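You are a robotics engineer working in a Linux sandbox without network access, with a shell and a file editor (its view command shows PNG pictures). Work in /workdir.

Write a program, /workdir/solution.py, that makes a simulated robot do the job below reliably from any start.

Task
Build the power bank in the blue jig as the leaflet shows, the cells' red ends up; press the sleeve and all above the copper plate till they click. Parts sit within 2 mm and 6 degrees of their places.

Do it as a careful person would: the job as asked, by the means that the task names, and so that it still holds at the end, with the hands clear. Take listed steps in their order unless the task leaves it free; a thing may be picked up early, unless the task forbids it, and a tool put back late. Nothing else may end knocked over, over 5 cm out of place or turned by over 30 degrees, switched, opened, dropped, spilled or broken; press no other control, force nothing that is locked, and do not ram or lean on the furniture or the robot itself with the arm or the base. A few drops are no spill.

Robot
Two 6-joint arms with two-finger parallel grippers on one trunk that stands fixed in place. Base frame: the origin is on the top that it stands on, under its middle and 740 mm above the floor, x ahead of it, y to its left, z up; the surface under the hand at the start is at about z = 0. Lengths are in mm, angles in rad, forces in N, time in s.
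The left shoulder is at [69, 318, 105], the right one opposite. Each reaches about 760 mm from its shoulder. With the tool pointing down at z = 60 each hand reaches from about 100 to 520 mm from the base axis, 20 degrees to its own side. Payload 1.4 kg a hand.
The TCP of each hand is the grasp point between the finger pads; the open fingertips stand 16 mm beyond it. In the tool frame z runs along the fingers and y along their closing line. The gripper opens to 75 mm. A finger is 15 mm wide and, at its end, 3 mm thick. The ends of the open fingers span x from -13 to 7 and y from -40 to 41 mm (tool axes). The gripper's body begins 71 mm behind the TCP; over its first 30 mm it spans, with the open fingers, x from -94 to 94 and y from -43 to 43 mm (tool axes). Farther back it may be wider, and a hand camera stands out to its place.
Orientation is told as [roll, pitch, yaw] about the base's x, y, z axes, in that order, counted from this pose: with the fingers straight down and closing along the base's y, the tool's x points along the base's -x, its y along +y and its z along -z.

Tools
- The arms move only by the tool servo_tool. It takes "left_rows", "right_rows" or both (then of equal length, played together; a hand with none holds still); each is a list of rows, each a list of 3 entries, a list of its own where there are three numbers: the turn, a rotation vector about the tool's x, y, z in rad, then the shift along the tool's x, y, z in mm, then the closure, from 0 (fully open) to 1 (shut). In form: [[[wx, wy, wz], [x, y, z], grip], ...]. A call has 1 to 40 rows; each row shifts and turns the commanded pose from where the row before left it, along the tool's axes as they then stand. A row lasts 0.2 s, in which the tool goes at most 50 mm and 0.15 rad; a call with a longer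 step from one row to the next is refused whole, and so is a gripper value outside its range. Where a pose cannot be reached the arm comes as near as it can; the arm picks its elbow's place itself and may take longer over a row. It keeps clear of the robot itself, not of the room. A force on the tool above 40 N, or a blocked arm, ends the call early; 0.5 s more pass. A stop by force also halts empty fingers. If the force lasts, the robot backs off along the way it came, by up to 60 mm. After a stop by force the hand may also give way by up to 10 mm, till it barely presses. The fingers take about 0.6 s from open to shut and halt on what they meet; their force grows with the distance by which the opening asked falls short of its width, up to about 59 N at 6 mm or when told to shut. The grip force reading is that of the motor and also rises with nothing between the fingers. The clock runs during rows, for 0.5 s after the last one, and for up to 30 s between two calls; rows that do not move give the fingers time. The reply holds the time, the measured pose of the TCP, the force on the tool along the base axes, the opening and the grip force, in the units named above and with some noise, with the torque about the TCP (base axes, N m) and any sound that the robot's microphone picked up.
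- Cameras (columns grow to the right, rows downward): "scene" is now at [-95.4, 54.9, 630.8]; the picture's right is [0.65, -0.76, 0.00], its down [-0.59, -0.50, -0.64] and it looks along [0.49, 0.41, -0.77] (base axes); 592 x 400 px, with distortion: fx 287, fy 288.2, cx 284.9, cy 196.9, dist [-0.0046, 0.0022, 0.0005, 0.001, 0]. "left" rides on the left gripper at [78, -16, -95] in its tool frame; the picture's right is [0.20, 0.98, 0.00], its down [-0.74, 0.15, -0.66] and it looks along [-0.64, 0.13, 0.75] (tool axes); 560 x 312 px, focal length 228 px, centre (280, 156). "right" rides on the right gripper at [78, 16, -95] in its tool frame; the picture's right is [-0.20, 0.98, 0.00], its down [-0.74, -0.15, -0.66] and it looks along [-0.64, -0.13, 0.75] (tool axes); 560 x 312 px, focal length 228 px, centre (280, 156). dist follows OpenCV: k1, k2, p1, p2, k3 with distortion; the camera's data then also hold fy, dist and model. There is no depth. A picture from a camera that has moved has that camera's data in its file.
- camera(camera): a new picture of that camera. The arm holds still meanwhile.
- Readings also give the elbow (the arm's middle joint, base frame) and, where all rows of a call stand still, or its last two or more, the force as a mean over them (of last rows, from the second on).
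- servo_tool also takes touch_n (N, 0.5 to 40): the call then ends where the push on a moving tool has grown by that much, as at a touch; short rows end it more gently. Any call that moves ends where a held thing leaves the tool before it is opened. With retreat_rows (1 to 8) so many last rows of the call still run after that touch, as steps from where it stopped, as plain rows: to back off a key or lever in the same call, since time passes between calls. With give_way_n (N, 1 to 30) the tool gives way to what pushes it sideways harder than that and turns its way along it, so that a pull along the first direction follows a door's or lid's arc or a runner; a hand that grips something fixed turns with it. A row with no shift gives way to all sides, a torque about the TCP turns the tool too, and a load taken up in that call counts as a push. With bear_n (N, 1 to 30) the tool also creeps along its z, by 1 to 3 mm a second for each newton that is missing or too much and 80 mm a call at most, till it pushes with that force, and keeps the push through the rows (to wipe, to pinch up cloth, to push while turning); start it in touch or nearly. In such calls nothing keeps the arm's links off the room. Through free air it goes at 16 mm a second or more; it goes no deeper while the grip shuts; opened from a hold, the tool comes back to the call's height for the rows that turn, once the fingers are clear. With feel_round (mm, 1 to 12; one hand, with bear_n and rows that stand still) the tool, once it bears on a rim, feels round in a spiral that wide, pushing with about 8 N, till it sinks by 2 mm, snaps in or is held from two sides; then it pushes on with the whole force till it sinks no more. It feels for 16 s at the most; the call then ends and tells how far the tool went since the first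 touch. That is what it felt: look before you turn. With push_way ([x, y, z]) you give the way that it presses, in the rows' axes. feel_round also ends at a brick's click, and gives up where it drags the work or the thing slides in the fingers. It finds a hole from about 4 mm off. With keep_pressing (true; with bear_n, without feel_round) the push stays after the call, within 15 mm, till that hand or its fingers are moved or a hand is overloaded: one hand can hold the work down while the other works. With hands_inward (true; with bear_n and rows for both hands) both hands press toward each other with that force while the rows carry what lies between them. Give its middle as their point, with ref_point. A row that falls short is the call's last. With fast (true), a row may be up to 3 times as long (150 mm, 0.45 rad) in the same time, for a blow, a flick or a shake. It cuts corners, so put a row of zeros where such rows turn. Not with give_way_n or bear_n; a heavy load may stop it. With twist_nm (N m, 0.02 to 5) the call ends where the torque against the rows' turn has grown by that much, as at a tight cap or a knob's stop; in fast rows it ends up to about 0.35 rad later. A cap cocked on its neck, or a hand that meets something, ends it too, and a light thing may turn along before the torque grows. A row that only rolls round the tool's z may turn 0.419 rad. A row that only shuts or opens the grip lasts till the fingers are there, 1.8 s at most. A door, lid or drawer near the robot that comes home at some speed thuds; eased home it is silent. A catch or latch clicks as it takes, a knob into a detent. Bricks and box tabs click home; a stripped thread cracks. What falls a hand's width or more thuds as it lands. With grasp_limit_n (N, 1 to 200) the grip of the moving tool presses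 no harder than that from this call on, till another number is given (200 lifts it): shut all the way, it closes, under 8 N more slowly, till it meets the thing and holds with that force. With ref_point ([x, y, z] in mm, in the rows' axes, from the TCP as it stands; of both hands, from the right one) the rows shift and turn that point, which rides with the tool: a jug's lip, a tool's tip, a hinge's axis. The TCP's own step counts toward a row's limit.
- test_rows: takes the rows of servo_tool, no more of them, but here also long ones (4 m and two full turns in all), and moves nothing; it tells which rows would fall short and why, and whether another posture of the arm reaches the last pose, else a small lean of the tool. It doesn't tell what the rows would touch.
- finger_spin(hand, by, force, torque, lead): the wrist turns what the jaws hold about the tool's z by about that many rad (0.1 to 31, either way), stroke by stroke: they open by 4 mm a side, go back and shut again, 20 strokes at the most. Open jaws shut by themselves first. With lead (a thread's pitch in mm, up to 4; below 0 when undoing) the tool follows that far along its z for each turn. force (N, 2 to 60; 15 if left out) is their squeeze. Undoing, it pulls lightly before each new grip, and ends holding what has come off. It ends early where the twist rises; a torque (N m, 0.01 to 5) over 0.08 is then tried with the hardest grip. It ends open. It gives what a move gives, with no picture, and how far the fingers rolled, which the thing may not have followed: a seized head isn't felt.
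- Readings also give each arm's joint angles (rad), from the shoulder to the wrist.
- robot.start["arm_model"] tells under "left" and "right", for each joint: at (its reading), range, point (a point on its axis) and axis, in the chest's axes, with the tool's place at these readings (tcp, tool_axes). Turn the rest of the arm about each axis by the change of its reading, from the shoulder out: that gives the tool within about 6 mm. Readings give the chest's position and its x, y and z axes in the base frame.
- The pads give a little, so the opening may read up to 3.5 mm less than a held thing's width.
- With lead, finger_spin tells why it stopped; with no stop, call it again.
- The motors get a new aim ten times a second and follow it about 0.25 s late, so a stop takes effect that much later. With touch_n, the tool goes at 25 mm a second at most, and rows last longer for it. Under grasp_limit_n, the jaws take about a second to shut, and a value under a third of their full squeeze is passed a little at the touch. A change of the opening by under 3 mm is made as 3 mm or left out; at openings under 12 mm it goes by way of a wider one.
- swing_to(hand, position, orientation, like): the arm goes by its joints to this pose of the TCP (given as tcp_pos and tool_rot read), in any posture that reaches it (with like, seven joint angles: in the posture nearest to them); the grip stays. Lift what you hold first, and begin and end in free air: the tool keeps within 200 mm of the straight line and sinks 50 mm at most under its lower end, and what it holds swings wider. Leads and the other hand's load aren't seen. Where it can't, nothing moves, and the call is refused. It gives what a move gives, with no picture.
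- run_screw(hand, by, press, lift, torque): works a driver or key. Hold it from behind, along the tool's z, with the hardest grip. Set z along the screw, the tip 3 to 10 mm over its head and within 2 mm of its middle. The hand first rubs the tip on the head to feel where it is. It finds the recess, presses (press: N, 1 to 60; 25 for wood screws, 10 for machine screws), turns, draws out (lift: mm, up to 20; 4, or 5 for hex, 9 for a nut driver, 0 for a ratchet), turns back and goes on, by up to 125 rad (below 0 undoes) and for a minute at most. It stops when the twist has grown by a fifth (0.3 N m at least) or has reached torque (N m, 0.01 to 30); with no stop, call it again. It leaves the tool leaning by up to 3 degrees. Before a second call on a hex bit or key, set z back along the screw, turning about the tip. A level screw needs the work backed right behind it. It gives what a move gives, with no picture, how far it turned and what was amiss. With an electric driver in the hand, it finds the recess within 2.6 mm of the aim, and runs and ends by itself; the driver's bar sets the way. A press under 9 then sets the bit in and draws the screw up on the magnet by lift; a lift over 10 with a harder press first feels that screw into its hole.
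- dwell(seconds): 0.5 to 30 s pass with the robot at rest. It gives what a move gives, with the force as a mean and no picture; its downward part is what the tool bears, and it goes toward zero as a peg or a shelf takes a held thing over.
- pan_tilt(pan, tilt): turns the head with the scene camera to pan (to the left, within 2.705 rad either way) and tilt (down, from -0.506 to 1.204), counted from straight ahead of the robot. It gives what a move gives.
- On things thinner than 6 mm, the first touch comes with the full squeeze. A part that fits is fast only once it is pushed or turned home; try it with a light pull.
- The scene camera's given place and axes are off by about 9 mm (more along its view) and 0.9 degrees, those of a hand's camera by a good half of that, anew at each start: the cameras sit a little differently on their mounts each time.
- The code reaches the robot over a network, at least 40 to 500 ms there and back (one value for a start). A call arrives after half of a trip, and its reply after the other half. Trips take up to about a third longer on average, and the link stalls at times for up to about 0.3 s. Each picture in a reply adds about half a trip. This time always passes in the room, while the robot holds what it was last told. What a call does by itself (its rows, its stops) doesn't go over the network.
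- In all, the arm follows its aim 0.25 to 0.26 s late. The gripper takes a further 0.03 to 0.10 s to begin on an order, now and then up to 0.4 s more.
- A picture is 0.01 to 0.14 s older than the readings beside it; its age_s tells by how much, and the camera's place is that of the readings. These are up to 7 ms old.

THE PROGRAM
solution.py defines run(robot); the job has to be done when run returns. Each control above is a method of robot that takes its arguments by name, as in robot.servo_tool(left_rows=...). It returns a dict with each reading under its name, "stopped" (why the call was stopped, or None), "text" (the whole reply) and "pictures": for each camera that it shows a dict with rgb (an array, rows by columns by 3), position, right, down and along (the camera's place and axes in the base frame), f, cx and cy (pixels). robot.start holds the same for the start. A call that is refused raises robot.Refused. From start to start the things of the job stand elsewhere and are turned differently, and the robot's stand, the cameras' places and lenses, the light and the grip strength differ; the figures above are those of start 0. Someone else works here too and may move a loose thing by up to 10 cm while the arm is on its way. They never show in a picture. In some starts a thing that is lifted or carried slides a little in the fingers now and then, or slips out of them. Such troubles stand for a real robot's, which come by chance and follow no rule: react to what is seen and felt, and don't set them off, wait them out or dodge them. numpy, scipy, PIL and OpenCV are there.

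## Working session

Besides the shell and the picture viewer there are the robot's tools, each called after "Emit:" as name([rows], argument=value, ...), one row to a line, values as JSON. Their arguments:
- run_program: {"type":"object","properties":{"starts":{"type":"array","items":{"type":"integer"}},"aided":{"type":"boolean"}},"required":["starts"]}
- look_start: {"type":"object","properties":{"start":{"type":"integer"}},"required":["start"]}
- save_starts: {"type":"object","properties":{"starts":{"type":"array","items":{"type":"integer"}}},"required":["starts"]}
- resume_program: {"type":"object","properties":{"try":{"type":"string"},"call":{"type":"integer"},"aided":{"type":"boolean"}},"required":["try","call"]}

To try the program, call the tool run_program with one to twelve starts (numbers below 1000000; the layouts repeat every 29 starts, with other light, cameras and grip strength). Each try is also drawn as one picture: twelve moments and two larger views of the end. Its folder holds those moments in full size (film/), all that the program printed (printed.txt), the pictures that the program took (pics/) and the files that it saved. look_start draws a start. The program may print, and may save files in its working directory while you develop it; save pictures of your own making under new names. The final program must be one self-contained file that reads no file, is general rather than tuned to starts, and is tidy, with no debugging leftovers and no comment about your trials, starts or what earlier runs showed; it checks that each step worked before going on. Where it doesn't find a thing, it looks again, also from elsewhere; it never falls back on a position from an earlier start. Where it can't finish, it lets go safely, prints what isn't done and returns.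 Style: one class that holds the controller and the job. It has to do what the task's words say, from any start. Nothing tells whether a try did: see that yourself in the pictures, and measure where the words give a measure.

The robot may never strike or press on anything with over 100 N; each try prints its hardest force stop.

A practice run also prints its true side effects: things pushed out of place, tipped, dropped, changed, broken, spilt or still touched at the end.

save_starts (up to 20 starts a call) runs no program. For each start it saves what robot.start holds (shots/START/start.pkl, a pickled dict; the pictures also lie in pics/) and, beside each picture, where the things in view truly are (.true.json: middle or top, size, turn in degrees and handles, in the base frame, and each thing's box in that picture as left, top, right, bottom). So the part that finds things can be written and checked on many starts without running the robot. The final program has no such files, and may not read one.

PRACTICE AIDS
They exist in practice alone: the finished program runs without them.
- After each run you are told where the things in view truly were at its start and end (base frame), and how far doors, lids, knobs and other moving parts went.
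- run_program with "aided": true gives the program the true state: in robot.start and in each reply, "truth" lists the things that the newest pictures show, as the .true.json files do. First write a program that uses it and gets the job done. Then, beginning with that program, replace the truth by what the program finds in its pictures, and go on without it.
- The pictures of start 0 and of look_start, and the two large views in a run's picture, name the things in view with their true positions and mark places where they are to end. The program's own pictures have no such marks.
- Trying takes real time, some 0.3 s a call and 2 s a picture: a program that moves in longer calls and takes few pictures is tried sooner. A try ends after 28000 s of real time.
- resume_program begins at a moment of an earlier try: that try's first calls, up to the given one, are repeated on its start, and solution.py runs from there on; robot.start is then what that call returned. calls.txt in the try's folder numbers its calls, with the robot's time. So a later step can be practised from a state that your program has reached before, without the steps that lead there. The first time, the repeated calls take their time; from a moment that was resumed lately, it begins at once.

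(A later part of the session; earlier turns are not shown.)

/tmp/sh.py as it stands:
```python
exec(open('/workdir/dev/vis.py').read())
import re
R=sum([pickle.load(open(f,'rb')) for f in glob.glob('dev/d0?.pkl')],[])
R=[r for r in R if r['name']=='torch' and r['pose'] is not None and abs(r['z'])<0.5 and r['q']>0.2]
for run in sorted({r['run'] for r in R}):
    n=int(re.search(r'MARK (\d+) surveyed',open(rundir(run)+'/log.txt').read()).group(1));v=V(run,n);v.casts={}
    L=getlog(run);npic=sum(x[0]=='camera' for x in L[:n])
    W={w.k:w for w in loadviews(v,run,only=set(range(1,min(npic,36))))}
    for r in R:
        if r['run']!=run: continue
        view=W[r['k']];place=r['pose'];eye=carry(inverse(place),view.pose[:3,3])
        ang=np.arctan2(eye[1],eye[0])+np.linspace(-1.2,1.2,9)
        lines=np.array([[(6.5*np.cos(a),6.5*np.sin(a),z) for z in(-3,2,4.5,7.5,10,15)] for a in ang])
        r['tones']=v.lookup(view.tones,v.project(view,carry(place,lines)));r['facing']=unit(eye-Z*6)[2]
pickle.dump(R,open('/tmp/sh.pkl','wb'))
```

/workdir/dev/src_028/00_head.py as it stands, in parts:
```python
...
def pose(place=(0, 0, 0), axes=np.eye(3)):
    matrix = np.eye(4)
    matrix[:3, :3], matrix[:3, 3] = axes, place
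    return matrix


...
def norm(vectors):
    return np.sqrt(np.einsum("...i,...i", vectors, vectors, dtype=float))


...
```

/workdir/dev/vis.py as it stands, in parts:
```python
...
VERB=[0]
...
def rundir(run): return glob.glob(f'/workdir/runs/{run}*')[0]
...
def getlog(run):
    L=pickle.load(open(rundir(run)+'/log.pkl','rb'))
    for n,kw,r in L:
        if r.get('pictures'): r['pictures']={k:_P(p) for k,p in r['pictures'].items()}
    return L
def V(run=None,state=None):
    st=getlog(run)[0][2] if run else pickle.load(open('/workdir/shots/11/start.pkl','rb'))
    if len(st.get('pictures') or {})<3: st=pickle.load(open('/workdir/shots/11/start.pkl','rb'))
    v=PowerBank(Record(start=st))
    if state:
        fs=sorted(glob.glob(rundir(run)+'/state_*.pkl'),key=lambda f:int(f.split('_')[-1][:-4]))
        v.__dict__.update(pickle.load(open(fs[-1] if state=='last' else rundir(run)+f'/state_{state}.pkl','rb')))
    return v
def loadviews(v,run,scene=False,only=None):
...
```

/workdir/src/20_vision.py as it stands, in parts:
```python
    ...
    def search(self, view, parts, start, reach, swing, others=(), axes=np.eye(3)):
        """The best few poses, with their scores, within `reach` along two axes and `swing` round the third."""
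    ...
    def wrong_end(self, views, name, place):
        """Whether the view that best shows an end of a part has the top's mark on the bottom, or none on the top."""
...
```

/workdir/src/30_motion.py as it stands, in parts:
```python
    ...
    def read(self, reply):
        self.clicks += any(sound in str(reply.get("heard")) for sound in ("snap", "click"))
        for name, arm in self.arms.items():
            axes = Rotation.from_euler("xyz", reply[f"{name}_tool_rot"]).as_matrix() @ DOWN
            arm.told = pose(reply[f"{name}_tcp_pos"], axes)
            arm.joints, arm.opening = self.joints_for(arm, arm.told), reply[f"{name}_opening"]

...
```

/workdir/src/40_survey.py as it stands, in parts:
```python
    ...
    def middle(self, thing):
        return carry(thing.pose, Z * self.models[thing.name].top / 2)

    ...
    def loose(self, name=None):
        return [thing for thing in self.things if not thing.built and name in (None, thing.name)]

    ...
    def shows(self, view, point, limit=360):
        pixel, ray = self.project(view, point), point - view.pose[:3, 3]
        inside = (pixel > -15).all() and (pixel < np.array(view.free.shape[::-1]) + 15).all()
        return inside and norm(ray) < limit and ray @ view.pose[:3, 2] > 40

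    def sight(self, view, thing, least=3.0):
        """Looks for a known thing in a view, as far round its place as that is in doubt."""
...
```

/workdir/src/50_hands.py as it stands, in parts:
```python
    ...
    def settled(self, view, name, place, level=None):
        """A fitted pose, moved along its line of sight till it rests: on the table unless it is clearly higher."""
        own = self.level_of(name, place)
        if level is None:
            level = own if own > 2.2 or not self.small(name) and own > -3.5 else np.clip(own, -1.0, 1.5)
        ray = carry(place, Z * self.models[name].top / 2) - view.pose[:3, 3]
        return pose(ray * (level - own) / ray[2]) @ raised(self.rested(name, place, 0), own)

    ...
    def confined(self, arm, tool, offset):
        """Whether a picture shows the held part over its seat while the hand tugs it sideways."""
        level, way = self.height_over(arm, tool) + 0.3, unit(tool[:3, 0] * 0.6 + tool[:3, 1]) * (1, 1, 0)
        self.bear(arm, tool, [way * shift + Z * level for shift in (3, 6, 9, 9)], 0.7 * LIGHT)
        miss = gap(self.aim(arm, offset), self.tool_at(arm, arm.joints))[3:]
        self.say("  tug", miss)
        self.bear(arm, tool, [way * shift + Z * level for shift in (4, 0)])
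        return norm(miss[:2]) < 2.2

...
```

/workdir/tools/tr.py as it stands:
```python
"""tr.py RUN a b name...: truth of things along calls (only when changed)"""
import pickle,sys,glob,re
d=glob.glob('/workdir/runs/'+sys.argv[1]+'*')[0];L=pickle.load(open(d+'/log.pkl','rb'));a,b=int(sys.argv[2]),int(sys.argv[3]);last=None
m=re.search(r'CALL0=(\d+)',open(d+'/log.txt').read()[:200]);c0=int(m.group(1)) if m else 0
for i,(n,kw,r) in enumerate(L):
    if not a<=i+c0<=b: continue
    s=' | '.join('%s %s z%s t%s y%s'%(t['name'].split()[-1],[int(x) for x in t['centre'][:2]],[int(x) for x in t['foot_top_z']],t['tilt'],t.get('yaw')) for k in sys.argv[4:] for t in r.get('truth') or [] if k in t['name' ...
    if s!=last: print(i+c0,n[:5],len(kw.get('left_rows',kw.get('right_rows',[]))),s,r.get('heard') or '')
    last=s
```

```bash
cd /workdir && sed -n 1,60p src/05_shapes.py | cut -c1-170
```

```text
# Colours as ranges of log(red / green), log(blue / green) and log brightness against the table.
COLOURS = {
    "blue": ((-0.75, -0.13), (0.10, 0.60), (-1.5, 0.7)),
    "print": ((-0.60, -0.06), (0.04, 0.45), (-1.5, 0.7)),
    "orange": ((0.42, 1.30), (-1.30, -0.33), (-1.5, 0.6)),
    "copper": ((0.31, 1.00), (-0.90, -0.28), (-1.2, 0.6)),
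    "green": ((-1.80, -0.22), (-0.65, -0.08), (-1.6, 0.5)),
    "red": ((0.45, 1.80), (-0.60, 0.25), (-2.2, 0.5)),
    "cyan": ((-1.20, -0.20), (-0.02, 0.30), (-0.6, 1.0)),
    "glass": ((-1.10, 0.15), (-0.15, 0.40), (-3.0, 0.1)),
    "black": ((-0.15, 0.22), (-0.22, 0.20), (-3.0, -0.55)),
    "grey": ((-0.05, 0.07), (-0.07, 0.08), (-1.4, 0.6)),
    "white": ((-0.08, 0.15), (-0.18, 0.08), (0.25, 1.5)),
    "steel": ((-0.12, 0.20), (-0.22, 0.12), (-0.8, 1.5)),
    "yellow": ((-0.05, 0.35), (-1.20, -0.25), (-0.6, 1.5)),
    "slate": ((-0.12, 0.10), (-0.12, 0.15), (-2.0, -0.1)),
    "wood": ((0.10, 0.32), (-0.48, -0.18), (-1.0, 0.6)),
    "paper": ((0.0, 0.14), (-0.18, 0.0), (0.15, 1.5)),
    "glint": ((-0.30, 0.20), (-0.60, 0.25), (0.22, 3.0)),
    "finger": ((-0.20, 0.35), (-0.30, 0.20), (-3.0, -0.40)),
    "gloss": ((-0.30, 0.58), (-0.45, 0.30), (-3.0, -0.62)),
    "lens": ((-0.10, 0.13), (-1.30, -0.36), (-1.0, 1.5)),
}
# The least tint, the sum of the first two, of colours that differ from others by little else.
TINTS = {"red": 0.25, "grey": -0.035, "paper": -0.05, "white": -0.075, "glint": -0.085}
COLOUR_TABLE = np.array([ranges + ((TINTS.get(name, -9), 9),) for name, ranges in COLOURS.items()], np.float32)
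NEUTRAL = ("black", "grey", "white", "glint")
GRID = 4  # cells of a height map to the mm
SPACING = 1.6  # between the samples of an edge
SURE = 0.5  # the proof that settles a thing
LEAFLET_LEAN, LEAFLET_WIDTH = 0.52, 424
BLEED = 0.25  # pixels by which blur may swell or shrink an outline
EDGE = 0.07  # the contrast at which an edge counts by half

# A finger's sections from the tip up: z, front x, back x, inner and outer y from the pad's plane.
FINGER = np.array([[16, 7, -4.9, 0, 2.8], [-10.5, 6.9, -28.2, 0.7, 7.6], [-42, 7, -57.3, 3, 20.6],
                   [-60, 7.5, -90, 3.5, 24], [-71, 8, -94, 3.5, 24]])
HEEL = (-94, -46)  # back x and z of a finger's carriage
TIP = np.array([1.0, 0, 17])  # midway between the fingertips
# Balls that cover the rest of the hand: centre in the tool frame and radius.
PALM = np.array([(x, y, -88, 20) for x in (-74, -42, -10) for y in (-42, -14, 14, 42)]
                + [(78, -14, -95, 19), (78, 14, -95, 19), (40, 0, -110, 22), (0, 0, -120, 25),
                   (-44, 0, -125, 40), (-44, 0, -166, 42)])

# What the robot keeps apart by itself: balls in the left hand, balls in a finger from its pad's plane,
# and rods (two ends and a radius) for the mast, the arms' posts and their feet.
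GUARD_HAND = np.array([(88, -20, -108, 11), (-55, 0, -86, 42)])
GUARD_FINGER = np.array([(5, 3.5, 10, -1), (-10, -3.5, -11, 14), (-84, 14.5, -58, 9), (-50, 6.5, -55, 17),
                         (-3, 12.5, -55, 12)])
GUARD_RODS = np.array([(15, 0, 46, -150, 0, 503, 23), (15, 0, 24, -9, 0, 73, 44)]
                      + [(60, y, 65, 60, y, 117, 41) for y in (-300, 300)]
                      + [(x, y - 84, 40, x, y + 84, 40, 31) for x in (47, 73) for y in (-300, 300)], float)
GUARD_PARKED = np.array([72, 300, 98, -39, 300, 269, 62.0])  # the left upper arm while it is parked

# Each shape stands on z = 0 with its length along x.
SHAPES = {
    "jig": [block("blue", 134.5, 78.0, 0, 10.5, corner=5.0)]
    + [block("blue", 16.0, 4.4, 10.5, 13.5, x, y) for x, y in mirrored(47.1, 31.2)]
    + [block("blue", 4.4, 16.0, 10.5, 13.5, x, y) for x, y in mirrored(53.1, 25.1)]
    + [disc("steel", 5.4, 11.7, 11.7, x, y, "mark") for x, y in mirrored(62.2, 33.2)],
```

```bash
cd /workdir && python tools/tr.py 029_start106 120 290 spring bottom | cut -c1-150 | head -40; grep -n "load spring\|stack " runs/029_start106*/log.txt | sed -n 12,24p | cut -c1-170; ls runs/029_start106/show | tr '\n' ' '; sed -n 60,72p src/05_shapes.py | cut -c1-170
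```

```text
120 servo 6 plate [269,-41] z[16,21] t0 y-90 | cap [260,110] z[12,23] t0 y90 
124 servo 1 plate [270,-41] z[16,21] t1 y-90 | cap [260,110] z[12,23] t0 y90 
125 servo 9 plate [268,-40] z[82,98] t7 y-90 | cap [260,110] z[12,23] t0 y90 
126 servo 8 plate [260,108] z[86,92] t1 y-90 | cap [260,110] z[12,23] t0 y90 
128 servo 6 plate [260,111] z[27,33] t1 y-90 | cap [260,110] z[12,23] t0 y90 
130 servo 5 plate [260,110] z[22,27] t1 y-90 | cap [260,110] z[12,23] t0 y90 
131 servo 16 plate [267,110] z[22,27] t1 y-90 | cap [260,110] z[12,23] t0 y90 
132 servo 16 plate [271,111] z[21,28] t2 y-90 | cap [260,110] z[12,23] t0 y90 
133 servo 16 plate [266,111] z[21,28] t1 y-90 | cap [260,110] z[12,23] t0 y90 
134 servo 16 plate [266,110] z[21,28] t2 y-90 | cap [260,110] z[12,23] t0 y90 
135 servo 16 plate [262,110] z[21,27] t2 y-90 | cap [260,110] z[12,23] t0 y90 
136 servo 4 plate [268,111] z[21,28] t2 y-90 | cap [260,110] z[12,23] t0 y90 
138 servo 2 plate [264,109] z[21,28] t2 y-90 | cap [260,110] z[12,23] t0 y90 
139 servo 2 plate [263,108] z[22,28] t2 y-90 | cap [260,110] z[12,23] t0 y90 
140 servo 3 plate [261,111] z[27,34] t1 y-90 | cap [260,110] z[12,23] t0 y90 
142 servo 5 plate [259,111] z[22,27] t1 y-89 | cap [260,110] z[12,23] t0 y90 
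143 servo 16 plate [268,110] z[22,27] t1 y-89 | cap [260,110] z[12,23] t0 y90 
144 servo 16 plate [269,111] z[21,28] t1 y-89 | cap [260,110] z[12,23] t0 y90 
145 servo 16 plate [261,111] z[22,27] t1 y-90 | cap [260,110] z[12,23] t0 y90 
146 servo 16 plate [264,110] z[22,27] t1 y-89 | cap [260,110] z[12,23] t0 y90 
147 servo 16 plate [262,111] z[21,27] t1 y-89 | cap [260,110] z[12,23] t0 y90 
148 servo 4 plate [267,112] z[21,28] t1 y-89 | cap [260,110] z[12,23] t0 y90 
150 servo 2 plate [263,110] z[21,27] t1 y-89 | cap [260,110] z[12,23] t0 y90 
151 servo 2 plate [264,109] z[23,29] t2 y-89 | cap [260,110] z[12,23] t0 y90 
152 servo 3 plate [260,111] z[30,35] t1 y-89 | cap [260,110] z[12,23] t0 y90 
154 servo 5 plate [259,110] z[22,27] t1 y-91 | cap [260,110] z[12,23] t0 y90 
155 servo 16 plate [269,110] z[22,27] t1 y-91 | cap [260,110] z[12,23] t0 y90 
156 servo 16 plate [263,109] z[22,27] t0 y-91 | cap [261,110] z[12,24] t2 y90 
157 servo 16 plate [268,110] z[21,28] t2 y-91 | cap [260,110] z[12,23] t0 y90 
158 servo 16 plate [264,111] z[21,27] t1 y-91 | cap [260,110] z[12,23] t0 y90 
159 servo 16 plate [262,110] z[21,27] t2 y-91 | cap [260,110] z[12,23] t0 y90 
160 servo 4 plate [267,111] z[21,28] t2 y-91 | cap [260,110] z[12,23] t0 y90 
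162 servo 2 plate [263,109] z[21,28] t1 y-91 | cap [260,110] z[12,23] t0 y90 
163 servo 2 plate [263,107] z[22,29] t2 y-91 | cap [260,110] z[12,23] t0 y90 
164 servo 3 plate [260,110] z[29,35] t1 y-91 | cap [260,110] z[12,23] t0 y90 
166 servo 5 plate [259,112] z[22,28] t1 y-90 | cap [260,110] z[12,23] t0 y90 
167 servo 16 plate [265,111] z[22,27] t0 y-90 | cap [260,110] z[12,23] t0 y90 
168 servo 16 plate [268,110] z[22,27] t1 y-90 | cap [260,110] z[12,23] t0 y90 
169 servo 16 plate [266,112] z[22,28] t1 y-90 | cap [260,110] z[12,23] t0 y90 
170 servo 16 plate [264,111] z[21,27] t1 y-90 | cap [260,110] z[12,23] t0 y90 
537:  stack 0.53 352 [-0.27 -0.04 -0.03 -0.73 -0.01  1.31] 0.54 353 [0.01 0.01 0.03 0.17]
557:  load spring plate 0.59 300 [-0.2   0.07  0.21 -0.88  0.07 -1.2 ] wide 0.58 298 [-0.13  0.3   0.19 -0.58  0.   -1.77]
558:  stack 0.49 475 [ 0.04  0.02 -0.24 -0.24  0.83 -0.03] 0.49 232 [0.06 0.09 0.22 0.05]
560:  load spring plate 0.6 300 [-0.25 -0.01  0.12 -0.78  0.07 -1.35] wide 0.6 298 [-0.17  0.22  0.14 -0.47 -0.02 -1.95]
561:  stack 0.48 622 [-0.08 -0.09 -0.01 -0.09  0.    1.05] 0.46 302 [ 0.03 -0.15  0.1   0.05]
571:  load spring plate 0.58 300 [-0.29  0.43  0.08 -0.96  0.09 -1.25] wide 0.59 296 [-0.11  0.5   0.04 -0.35 -0.05 -2.65]
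572:  stack 0.46 601 [-0.16 -0.1  -0.19  0.3   0.79  1.15] 0.47 275 [0.24 0.02 0.78 0.05]
576:  load spring plate 0.56 301 [-0.29  0.44  0.05 -0.77  0.08 -1.4 ] wide 0.57 298 [-0.05  0.37  0.06 -0.23 -0.05 -2.7 ]
577:  stack 0.44 589 [-0.12 -0.07 -0.14 -0.88 -0.74  1.29] 0.38 252 [0.4  0.04 0.56 0.05]
587:  load spring plate 0.59 302 [-0.28  0.59  0.03 -1.    0.11 -1.19] wide 0.59 300 [-0.15  0.9   0.02 -0.61  0.02 -1.93]
588:  stack 0.45 645 [-0.14 -0.1  -0.11  0.29  0.77  1.15] 0.41 294 [0.22 0.04 0.87 0.03]
592:  load spring plate 0.61 301 [-0.24  0.49  0.06 -0.82  0.09 -1.29] wide 0.6 300 [-0.14  0.79  0.07 -0.47  0.   -1.96]
593:  stack 0.42 593 [-0.14 -0.04  0.12 -0.86 -0.41  1.21] 0.4 254 [-0.25  0.06  0.04  0.14]
062.png 064.png 070.png 072.png 079.png 083.png 087.png 091.png 095.png 099.png 103.png 107.png 111.png 116.png 119.png 121.png 127.png 129.png 137.png 141.png 149.png 153.png 161.png 165.png 173.png 177.png 185.png 189.png 197.png 203.png 211.png 213.png 222.png 224.png 232.png 236.png 244.png 248.png 256.png 260.png 268.png 272.png 280.png 284.png 292.png 298.png 306.png 308.png 315.png 317.png 325.png 330.png 333.png 335.png 343.png 345.png 350.png 355.png 358.png     + [disc("steel", 5.4, 11.7, 11.7, x, y, "mark") for x, y in mirrored(62.2, 33.2)],
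    "bottom cap": [block("orange", 100, 56, 0, 6.0, corner=3.8),
                   block("orange", 90.0, 46.0, 2.3, 6.0, kind="hole")]
    + [block("orange", 2.2, 47.0, 6.0, 10.2, x, y) for x, y in mirrored(46.1, 0)]
    + [block("orange", 28.0, 2.2, 6.0, 10.2, x, y) for x, y in mirrored(31.0, 24.1)],
    "spring plate": [block("white", 89.0, 45.0, 0, 1.0, corner=2)]
    + [disc("steel", 11.0, 1.5, 1.5, x, y, "mark") for x, y in mirrored(10.8, 10.8) + mirrored(32.4, 10.8)],
    "cell frame": [block("black", 89.0, 45.3, 0, 38.0, corner=1.3)]
    + [disc("black", 19.1, 0, 38.0, x, y, "hole") for x, y in mirrored(10.8, 10.8) + mirrored(32.4, 10.8)]
    + [disc("black", 4.8, 38.0, 74, x, y) for x, y in mirrored(21.6, 0)],
    "cell": [disc("green", 17.8, 0, 65), disc("red", 13.7, 65, 65, kind="mark"),
             disc("steel", 8.0, 65, 65, kind="mark")],
    "sleeve": [block("grey", 100, 56, 0, 62.0, corner=3.9), block("grey", 94.4, 50.4, 62.0, 65.0),
```

```bash
cd /workdir && python tools/sh.py 029_start106 129 137 141 161 cols=2 2>&1 | tail -2; cat tools/sh.py | head -20
```

```text
"""sh.py run n1 n2 ... [crop=x0,y0,x1,y1] [cols=2]: tile show pictures"""
import sys,glob,cv2,numpy as np
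import os
if os.path.exists('/workdir/view/a.png'): os.remove('/workdir/view/a.png')
d=glob.glob('/workdir/runs/'+sys.argv[1]+'*')[0];crop=(250,0,900,560);cols=2;sc=1;fs=[]
for a in sys.argv[2:]:
    if a.startswith('crop='): crop=eval(a[5:])
    elif a.startswith('cols='): cols=int(a[5:])
    elif a.startswith('sc='): sc=float(a[3:])
    elif '/' in a: r,n=a.split('/');fs.append(glob.glob('/workdir/runs/'+r+'*')[0]+'/show/%03d.png'%int(n))
    else: fs.append(d+'/show/%03d.png'%int(a))
ims=[cv2.resize(cv2.imread(f)[crop[1]:crop[3],crop[0]:crop[2]],None,fx=sc,fy=sc,interpolation=cv2.INTER_AREA if sc<1 else cv2.INTER_CUBIC) for f in fs];h,w=ims[0].shape[:2]
M=np.zeros((h*((len(ims)+cols-1)//cols),w*cols,3),np.uint8)
for k,i in enumerate(ims): M[k//cols*h:k//cols*h+h,k%cols*w:k%cols*w+w]=i
cv2.imwrite('/workdir/view/a.png',M)
```

View /workdir/view/a.png

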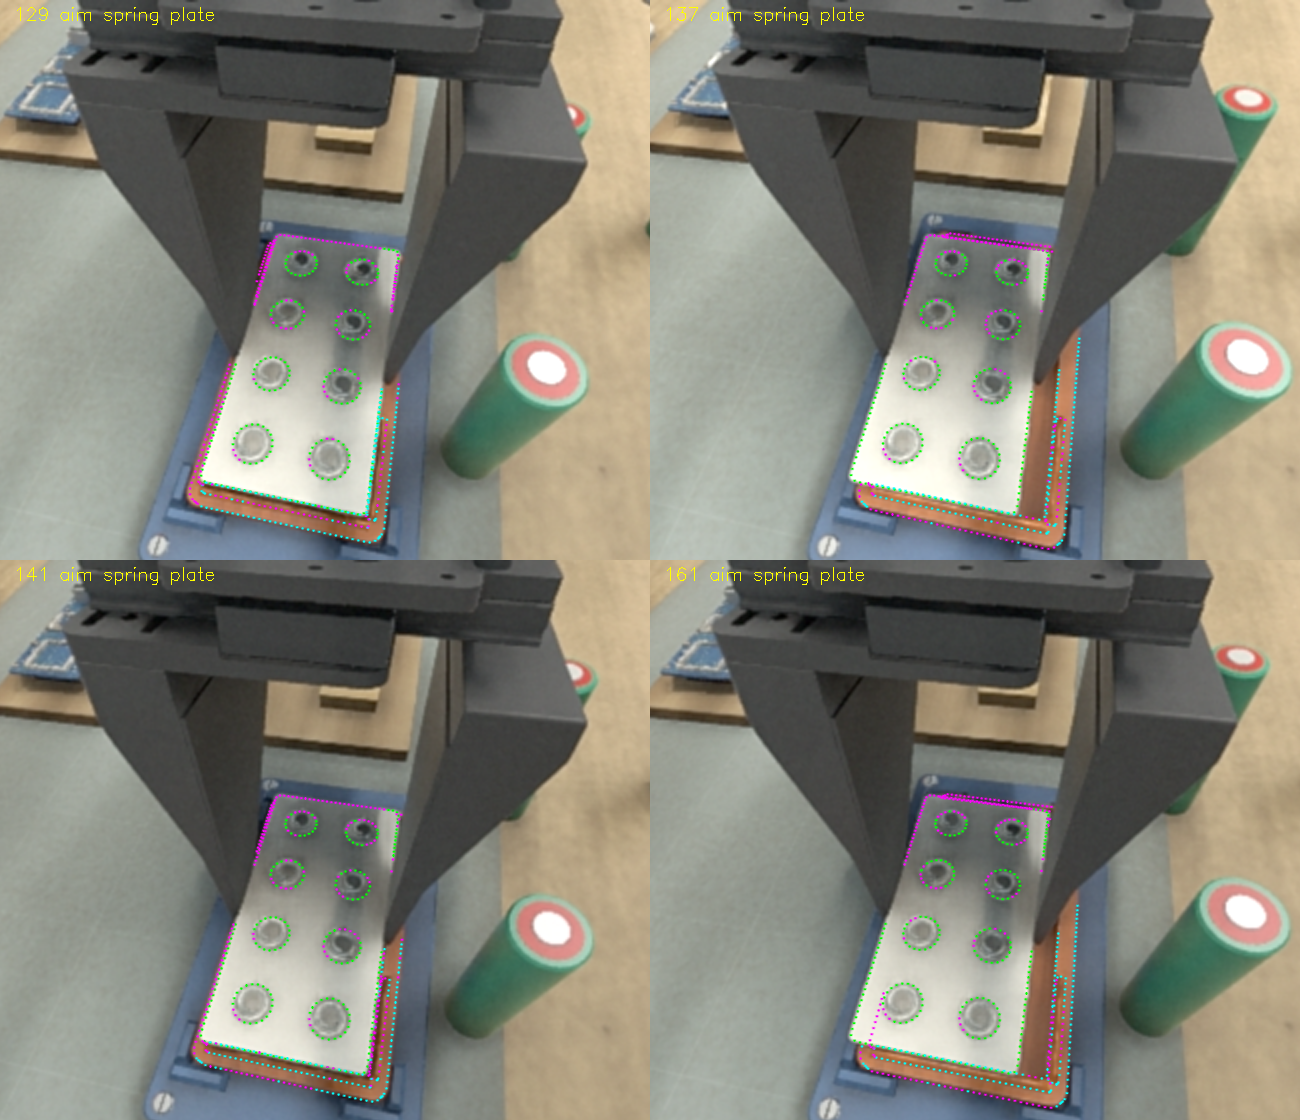

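```bash
cd /workdir && cat > tools/again.py <<'E'
"""again.py prefix...: attempts per seated part"""
import sys,glob,re,collections
R=collections.defaultdict(list)
for p in sys.argv[1:]:
  for d in sorted(glob.glob('/workdir/runs/'+p+'*')):
    try: txt=open(d+'/log.txt').read()
    except: continue
    n=0;rub=0
    for l in txt.split('\n'):
        if 'AGAIN' in l: n+=1;rub=0
        if l.strip().startswith('rub'): rub+=1
        m=re.search(r'MARK \d+ built ([a-z ]+) cpu',l)
        if m: R[m.group(1)].append((n,rub));n=0;rub=0
for k,v in R.items():
    print(k,len(v),'again',dict(sorted(collections.Counter(a for a,_ in v).items())),'rubs',dict(sorted(collections.Counter(b for _,b in v).items())))
E
python tools/again.py 025 026 027 028 029
```

```text
button 6 again {0: 5, 3: 1} rubs {5: 6}
torch 4 again {0: 4} rubs {5: 4}
indicator 4 again {0: 4} rubs {5: 4}
top cap 4 again {0: 4} rubs {5: 4}
port cover 3 again {0: 3} rubs {0: 1, 1: 1, 5: 1}
bottom cap 17 again {0: 14, 1: 1, 4: 1, 12: 1} rubs {0: 3, 1: 10, 2: 2, 4: 1, 5: 1}
spring plate 15 again {0: 13, 1: 1, 12: 1} rubs {0: 1, 1: 4, 3: 1, 4: 1, 5: 8}
cell frame 15 again {0: 15} rubs {0: 5, 1: 10}
cell 63 again {0: 62, 1: 1} rubs {0: 28, 1: 32, 2: 3}
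sleeve 7 again {0: 5, 1: 1, 8: 1} rubs {4: 2, 5: 5}
copper plate 6 again {0: 6} rubs {0: 4, 1: 2}
board 6 again {0: 6} rubs {4: 1, 5: 5}
```

```bash
cd /workdir && sed -i 's/return norm(miss\[:2\]) < 2.2/return norm(miss[:2]) < 3/' src/50_hands.py && python tools/build.py && cat dev/vis.py | head -50 && grep -n "def wrong_end" -A22 src/20_vision.py && tail -12 runs/029_start99/log.txt | cut -c1-150; ls runs/029_start99/*.pkl
```

```text
2458 lines
import sys,pickle,numpy as np,cv2,glob,os,time
exec(''.join(open(f).read() for f in sorted(glob.glob('/workdir/src/[0-9]*.py'))))
np.set_printoptions(precision=2,suppress=True,linewidth=170)
I4=np.eye(4)
VERB=[0]
def _say(self,*a):
    if VERB[0]: print(*[round(float(x),2) if isinstance(x,(float,np.floating)) else x for x in a])
PowerBank.say=_say;PowerBank.show=lambda *a:None;PowerBank.mark=lambda s,t:None
def rundir(run): return glob.glob(f'/workdir/runs/{run}*')[0]
class _P(dict):
    def __getitem__(s,k): return cv2.imdecode(s['png'],1) if k=='rgb' and dict.get(s,'rgb') is None else dict.__getitem__(s,k)
def getlog(run):
    L=pickle.load(open(rundir(run)+'/log.pkl','rb'))
    for n,kw,r in L:
        if r.get('pictures'): r['pictures']={k:_P(p) for k,p in r['pictures'].items()}
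    return L
def V(run=None,state=None):
    st=getlog(run)[0][2] if run else pickle.load(open('/workdir/shots/11/start.pkl','rb'))
    if len(st.get('pictures') or {})<3: st=pickle.load(open('/workdir/shots/11/start.pkl','rb'))
    v=PowerBank(Record(start=st))
    if state:
        fs=sorted(glob.glob(rundir(run)+'/state_*.pkl'),key=lambda f:int(f.split('_')[-1][:-4]))
        v.__dict__.update(pickle.load(open(fs[-1] if state=='last' else rundir(run)+f'/state_{state}.pkl','rb')))
    return v
def loadviews(v,run,scene=False,only=None):
    L=getlog(run);last=L[0][2];out=[];k=0
    for n,kw,r in L:
        if 'clock' in r: last=r
        if n=='camera':
            k+=1
            if only and k not in only: continue
            for h,p in r['pictures'].items():
                if h=='scene' and not scene: continue
                w=v.view_of(h,p);w.name=f'{run[:3]}/{k}';w.k=k;w.truth=r.get('truth')
                if h!='scene':
                    arm=v.arms[h];w.joints=v.joints_for(arm,w.told@inverse(arm.mount));w.opening=last[h+'_opening'];v.place_view(w)
                out.append(w)
    return out
def overlay(v,view,fits,sc=3,pad=25,box=None,gam=.75,title='',dots=True,full=False):
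    px=np.vstack(([] if full else [f.seen.pixels for f in fits if f.count]) or [np.array([[0,0],[599,399]])])
    lo=np.maximum(px.min(0)-pad,0).astype(int);hi=np.minimum(px.max(0)+pad,view.free.shape[::-1]).astype(int)
    if box: sc=min(box[0]/(hi[0]-lo[0]),box[1]/(hi[1]-lo[1]))
    im=(255*np.clip(view.image[lo[1]:hi[1],lo[0]:hi[0]]/235,0,1)**gam).astype(np.uint8)[...,::-1]
    im=cv2.resize(im,None,fx=sc,fy=sc,interpolation=cv2.INTER_CUBIC)
    for f in fits:
        if not f.count or not dots: continue
        for p,w in zip(f.seen.pixels,f.pull):
            cv2.circle(im,tuple(np.rint(((p-lo+.5)*sc-.5)*16).astype(int)),14 if sc>1.6 else 6,(0,255,0) if w>.25 else (255,0,255),-1,cv2.LINE_AA,4)
    if view.camera!='scene': im=im[::-1,::-1].copy()
    cv2.putText(im,title,(3,12),0,.42,(0,255,255))
372:    def wrong_end(self, views, name, place):
373-        """Whether the view that best shows an end of a part has the top's mark on the bottom, or none on the top."""
374-        top, radius = self.models[name].top, self.models[name].half[0] - 1
375-        offers = []
376-        for view, (way, level) in itertools.product(views, ((1, top), (-1, 0))):
377-            end = carry(place, Z * level)
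378-            shown = self.shows(view, end) and self.lookup(view.free, self.project(view, end)) > 0
379-            offers.append((shown * way * unit(view.pose[:3, 3] - end) @ place[:3, 2], level, view))
380-        facing, level, view = max(offers, key=lambda offer: offer[0])
381-        place = self.fit(view, [(name, np.eye(4))], place, spread(2, 5, 1.5, 1)).pose
382-        tint, marked, plain = MARKS[name]
383-        rings = carry(place, [self.spiral((share * radius,) * 3, level) for share in (*marked, plain)])
384-        tones = self.lookup(view.tones, self.project(view, rings))[..., :2] @ tint
385-        contrast = np.percentile(tones[:-1], 80) - np.median(tones[-1])
386-        self.say("  end", name, facing, level, contrast)
387-        return facing > 2.7 / radius and (contrast < 0.1 if level else contrast > 0.18)
388-
389-    def grade(self, view, parts, found, others=()):
390-        """Gives a fit its quality, from its edges and from the colours of its first part."""
391-        found.fill = self.fill(view, parts[0][0], found.pose @ parts[0][1], others)
392-        found.quality = found.score * found.fill ** 1.5 * min(1.0, found.count / 15)
393-        return found
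394-
                  ~~~~~~~~~~~~~^^^^^^
  File "solution.py", line 1968, in approach
    if restless and thing in self.things and not self.stands_so(aside + views, thing):
                                                 ~~~~~~~~~~~~~~^^^^^^^^^^^^^^^^^^^^^^
  File "solution.py", line 1922, in stands_so
    if name in MARKS and self.wrong_end(views, name, best.pose):
                         ~~~~~~~~~~~~~~^^^^^^^^^^^^^^^^^^^^^^^^
  File "solution.py", line 830, in wrong_end
    offers.append((shown * way * unit(view.pose[:3, 3] - end) @ place[:3, 2], level, view))
                   ~~~~~~^~~~~
OverflowError: Python integer -1 out of bounds for uint8
== MARK 58 end cpu 52 wall 288 rss 305
runs/029_start99/log.pkl
runs/029_start99/state_52.pkl
runs/029_start99/state_58.pkl
```

```bash
cd /workdir && cat dev/mixin.py; cat tools/sum.py
```

```text
# ---- dev only
import pickle, time, os, traceback
np.set_printoptions(precision=2, suppress=True, linewidth=200)
def _pack(r):
    if not r.get('pictures'): return r
    return dict(r, pictures={k: dict(p, rgb=None, png=cv2.imencode('.png', np.asarray(p['rgb']))[1]) for k, p in r['pictures'].items()})
class Tap:
    def __init__(s, robot): s.r = robot; s.start = robot.start; s.Refused = robot.Refused; s.log = [('start', {}, robot.start)]; s.n = globals().get('CALL0', 0); s.pic = 0; s.out = open('log.txt', 'w'); print('CALL0=%d' % s.n, file=s.out)
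    def __getattr__(s, name):
        def f(**kw):
            if time.time() - T0 > globals().get('WALL', 4400): raise RuntimeError('wall time')
            r = getattr(s.r, name)(**kw); s.n += 1; s.log.append((name, kw, _pack(r)))
            if name == 'camera': s.pic += 1; print('   #%d PIC %d %s' % (s.n, s.pic, kw['camera']), file=s.out, flush=True)
            if name == 'servo_tool':
                h = 'left' if 'left_rows' in kw else 'right'; o = {k: v for k, v in kw.items() if 'rows' not in k}
                odd = {k: v for k, v in r.items() if not k.startswith(('left_', 'right_', 'chest', 'head', 'text', 'clock', 'pictures', 'stopped', 'truth')) and 'allow a turn' not in k and 'stops so far' not in k}
                if r['stopped'] or odd or o: print('   #%d %s n=%d %s pos %s F %s op %s %s %s' % (s.n, h[0], len(kw[h + '_rows']), o, r[h + '_tcp_pos'], r[h + '_force'], r[h + '_opening'], r['stopped'] or '', odd or ''), file=s.out, flush=True)
            return r
        return f
def _say(self, *a): print(*[round(float(x), 2) if isinstance(x, (float, np.floating)) else x for x in a], file=self.robot.out, flush=True)
PowerBank.say = _say
def _mark(self, tag):
    if tag == 'surveyed' and not globals().get('STATE'): self.blind()
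    d = {k: v for k, v in self.__dict__.items() if k not in ('robot', 'models', 'say')}
    for a in self.arms.values():
        if a.last: a.last.maps = {}
    d['views'] = []
PowerBank.mark = _mark
def _show(self, view, fits, title):
    im = (255 * np.clip(view.image / 235, 0, 1) ** .75).astype(np.uint8)[..., ::-1]; sc = 2
    im = cv2.resize(im, None, fx=sc, fy=sc, interpolation=cv2.INTER_CUBIC)
    for f, col in zip(fits, ((0, 255, 0), (255, 255, 0), (0, 255, 255))):
        for p, w in zip(f.seen.pixels, f.pull) if f.count else ():
            cv2.circle(im, tuple(np.rint(((p + .5) * sc - .5) * 16).astype(int)), 10, col if w > .25 else (255, 0, 255), -1, cv2.LINE_AA, 4)
    im = im[::-1, ::-1].copy(); cv2.putText(im, '%d %s' % (self.robot.n, title), (263, 20), 0, .6, (0, 255, 255))
    os.makedirs('show', exist_ok=True); cv2.imwrite('show/%03d.png' % self.robot.n, im)
PowerBank.show = _show
def _blind(self):
    self.robot.pan_tilt(pan=2.6, tilt=-0.4); self.robot.camera(camera='scene')
PowerBank.blind = _blind
_mount = PowerBank.mount
PowerBank.mount = lambda self, *a: len(self.stack) <= globals().get('UPTO', 99) and _mount(self, *a)
def run(robot):
    global T0
    T0 = time.time(); tap = Tap(robot)
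    if globals().get('STATE'): tap.start = pickle.load(open('/workdir/shots/11/start.pkl', 'rb'))
    job = PowerBank(tap)
    try:
        if globals().get('STATE'):
            job.__dict__.update(pickle.load(open(STATE, 'rb')))
            job.skin = job.finger_points()
            for t in job.stack[1:]: t.pose[2, 3] = job.seat_of(t.name)[2, 3]
        job.build()
    except Exception:
        print(traceback.format_exc()[-250:]); traceback.print_exc(file=tap.out)
    pickle.dump(tap.log, open('log.pkl', 'wb')); job.mark('end')
"""sum.py RUN...: one line per part"""
import sys,glob,re
for a in sys.argv[1:]:
  for d in sorted(glob.glob('/workdir/runs/'+a+'*')):
    try: T=open(d+'/log.txt').read().split('\n')
    except Exception: continue
    out=[];cur=[];ex=0
    for l in T:
        w=l.split()
        if not w: continue
        k=w[0]
        if k=='explore': ex+=1; continue
        if ex and k in('PLAN','SHIFT','=='): cur.append('ex%d'%ex); ex=0
        if k=='PLAN': cur.append('P'+w[2][0])
        elif k=='SHIFT': cur.append('SHIFT(%s%s)'%(w[1][:4],'-none' if w[-1]=='None' else ''))
        elif k in('RIVAL','GONE','BLOCKED','MISSED','LOST','SLID','AGAIN','Traceback','TAMP','BAD','REGRIP','NOWAY','ABANDON'): cur.append(k)
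        elif k=='rub': cur.append('r')
        elif k=='press': cur.append('p')
        elif k=='check': cur.append('c%s'%w[1])
        elif k.startswith('#') and ('thud' in l): cur.append('THUD'+k)
        elif k.startswith('#') and ('snap' in l): cur.append('snap')
        elif k.startswith('#') and ('left the tool' in l): cur.append('SLIP'+k)
        elif k.startswith('#') and re.search('force (stop|on the)|blocked|out of reach',l): cur.append('STOP'+k)
        elif k=='==' and w[3] in('built','surveyed','end'):
            s=' '.join(cur); s=re.sub(r'((?:\b[rp] )+)',lambda m:m.group(1).replace(' ','')+' ',s+' ')
            out.append('%s@%s: %s'%(' '.join(w[4:w.index('cpu')]) or w[3],w[2],s.strip())); cur=[]
            if w[3]=='end': out.append(' '.join(w[-6:]))
    print(d.split('/')[-1],' | '.join(out), ' '.join(cur))
```

```bash
cd /workdir && cat > /tmp/t1.py <<'E'
exec(open('/workdir/dev/vis.py').read())
VERB[0]=1
for run in ['029_start91','029_start93','029_start94','029_start96','029_start101','029_start113','029_start119','029_start95']:
    v=V(run,'last'); L=getlog(run); n=sum(x[0]=='camera' for x in L)
    txt=open(rundir(run)+'/log.txt').read()
    views=[w for w in loadviews(v,run,only=list(range(n-4,n+1))) if w.camera!='scene']
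    import re
    m=re.findall(r'PLAN cell (\w+) [\d.]+ \[\s*([-\d.]+)\s+([-\d.]+)',txt)
    if not m: print(run,'no cell');continue
    p=np.array(m[-1][1:],float)
    thing=min(v.loose('cell'),key=lambda t:norm(t.pose[:2,3]-p))
    ws=[w for w in views if v.shows(w,v.middle(thing))][-2:]
    for w in ws:
        f=v.sight(w,thing); print(run,w.name,round(f.quality,2),v.wrong_end([w],'cell',v.settled(w,'cell',f.pose)))
E
python /tmp/t1.py 2>&1 | tail -40
```

```text
  end cell 0.87 65 0.64
029_start91 029/57 0.57 False
  end cell 0.79 65 0.7
029_start91 029/58 0.68 False
029_start93 no cell
  end cell 0.0 65 0.02
029_start94 029/38 0.63 False
  end cell 0.8 65 0.77
029_start94 029/40 0.62 False
  end cell 0.72 65 0.32
029_start96 029/42 0.2 False
  end cell 0.65 65 0.63
029_start96 029/43 0.61 False
  end cell 0.85 65 0.34
029_start101 029/51 0.45 False
  end cell 0.81 65 0.59
029_start101 029/52 0.68 False
029_start113 no cell
  end cell 0.67 65 0.67
029_start119 029/60 0.58 False
  end cell 0.76 65 0.64
029_start119 029/61 0.63 False
  end cell 0.75 65 0.43
029_start95 029/54 0.66 False
  end cell 0.74 65 0.75
029_start95 029/55 0.71 False
```

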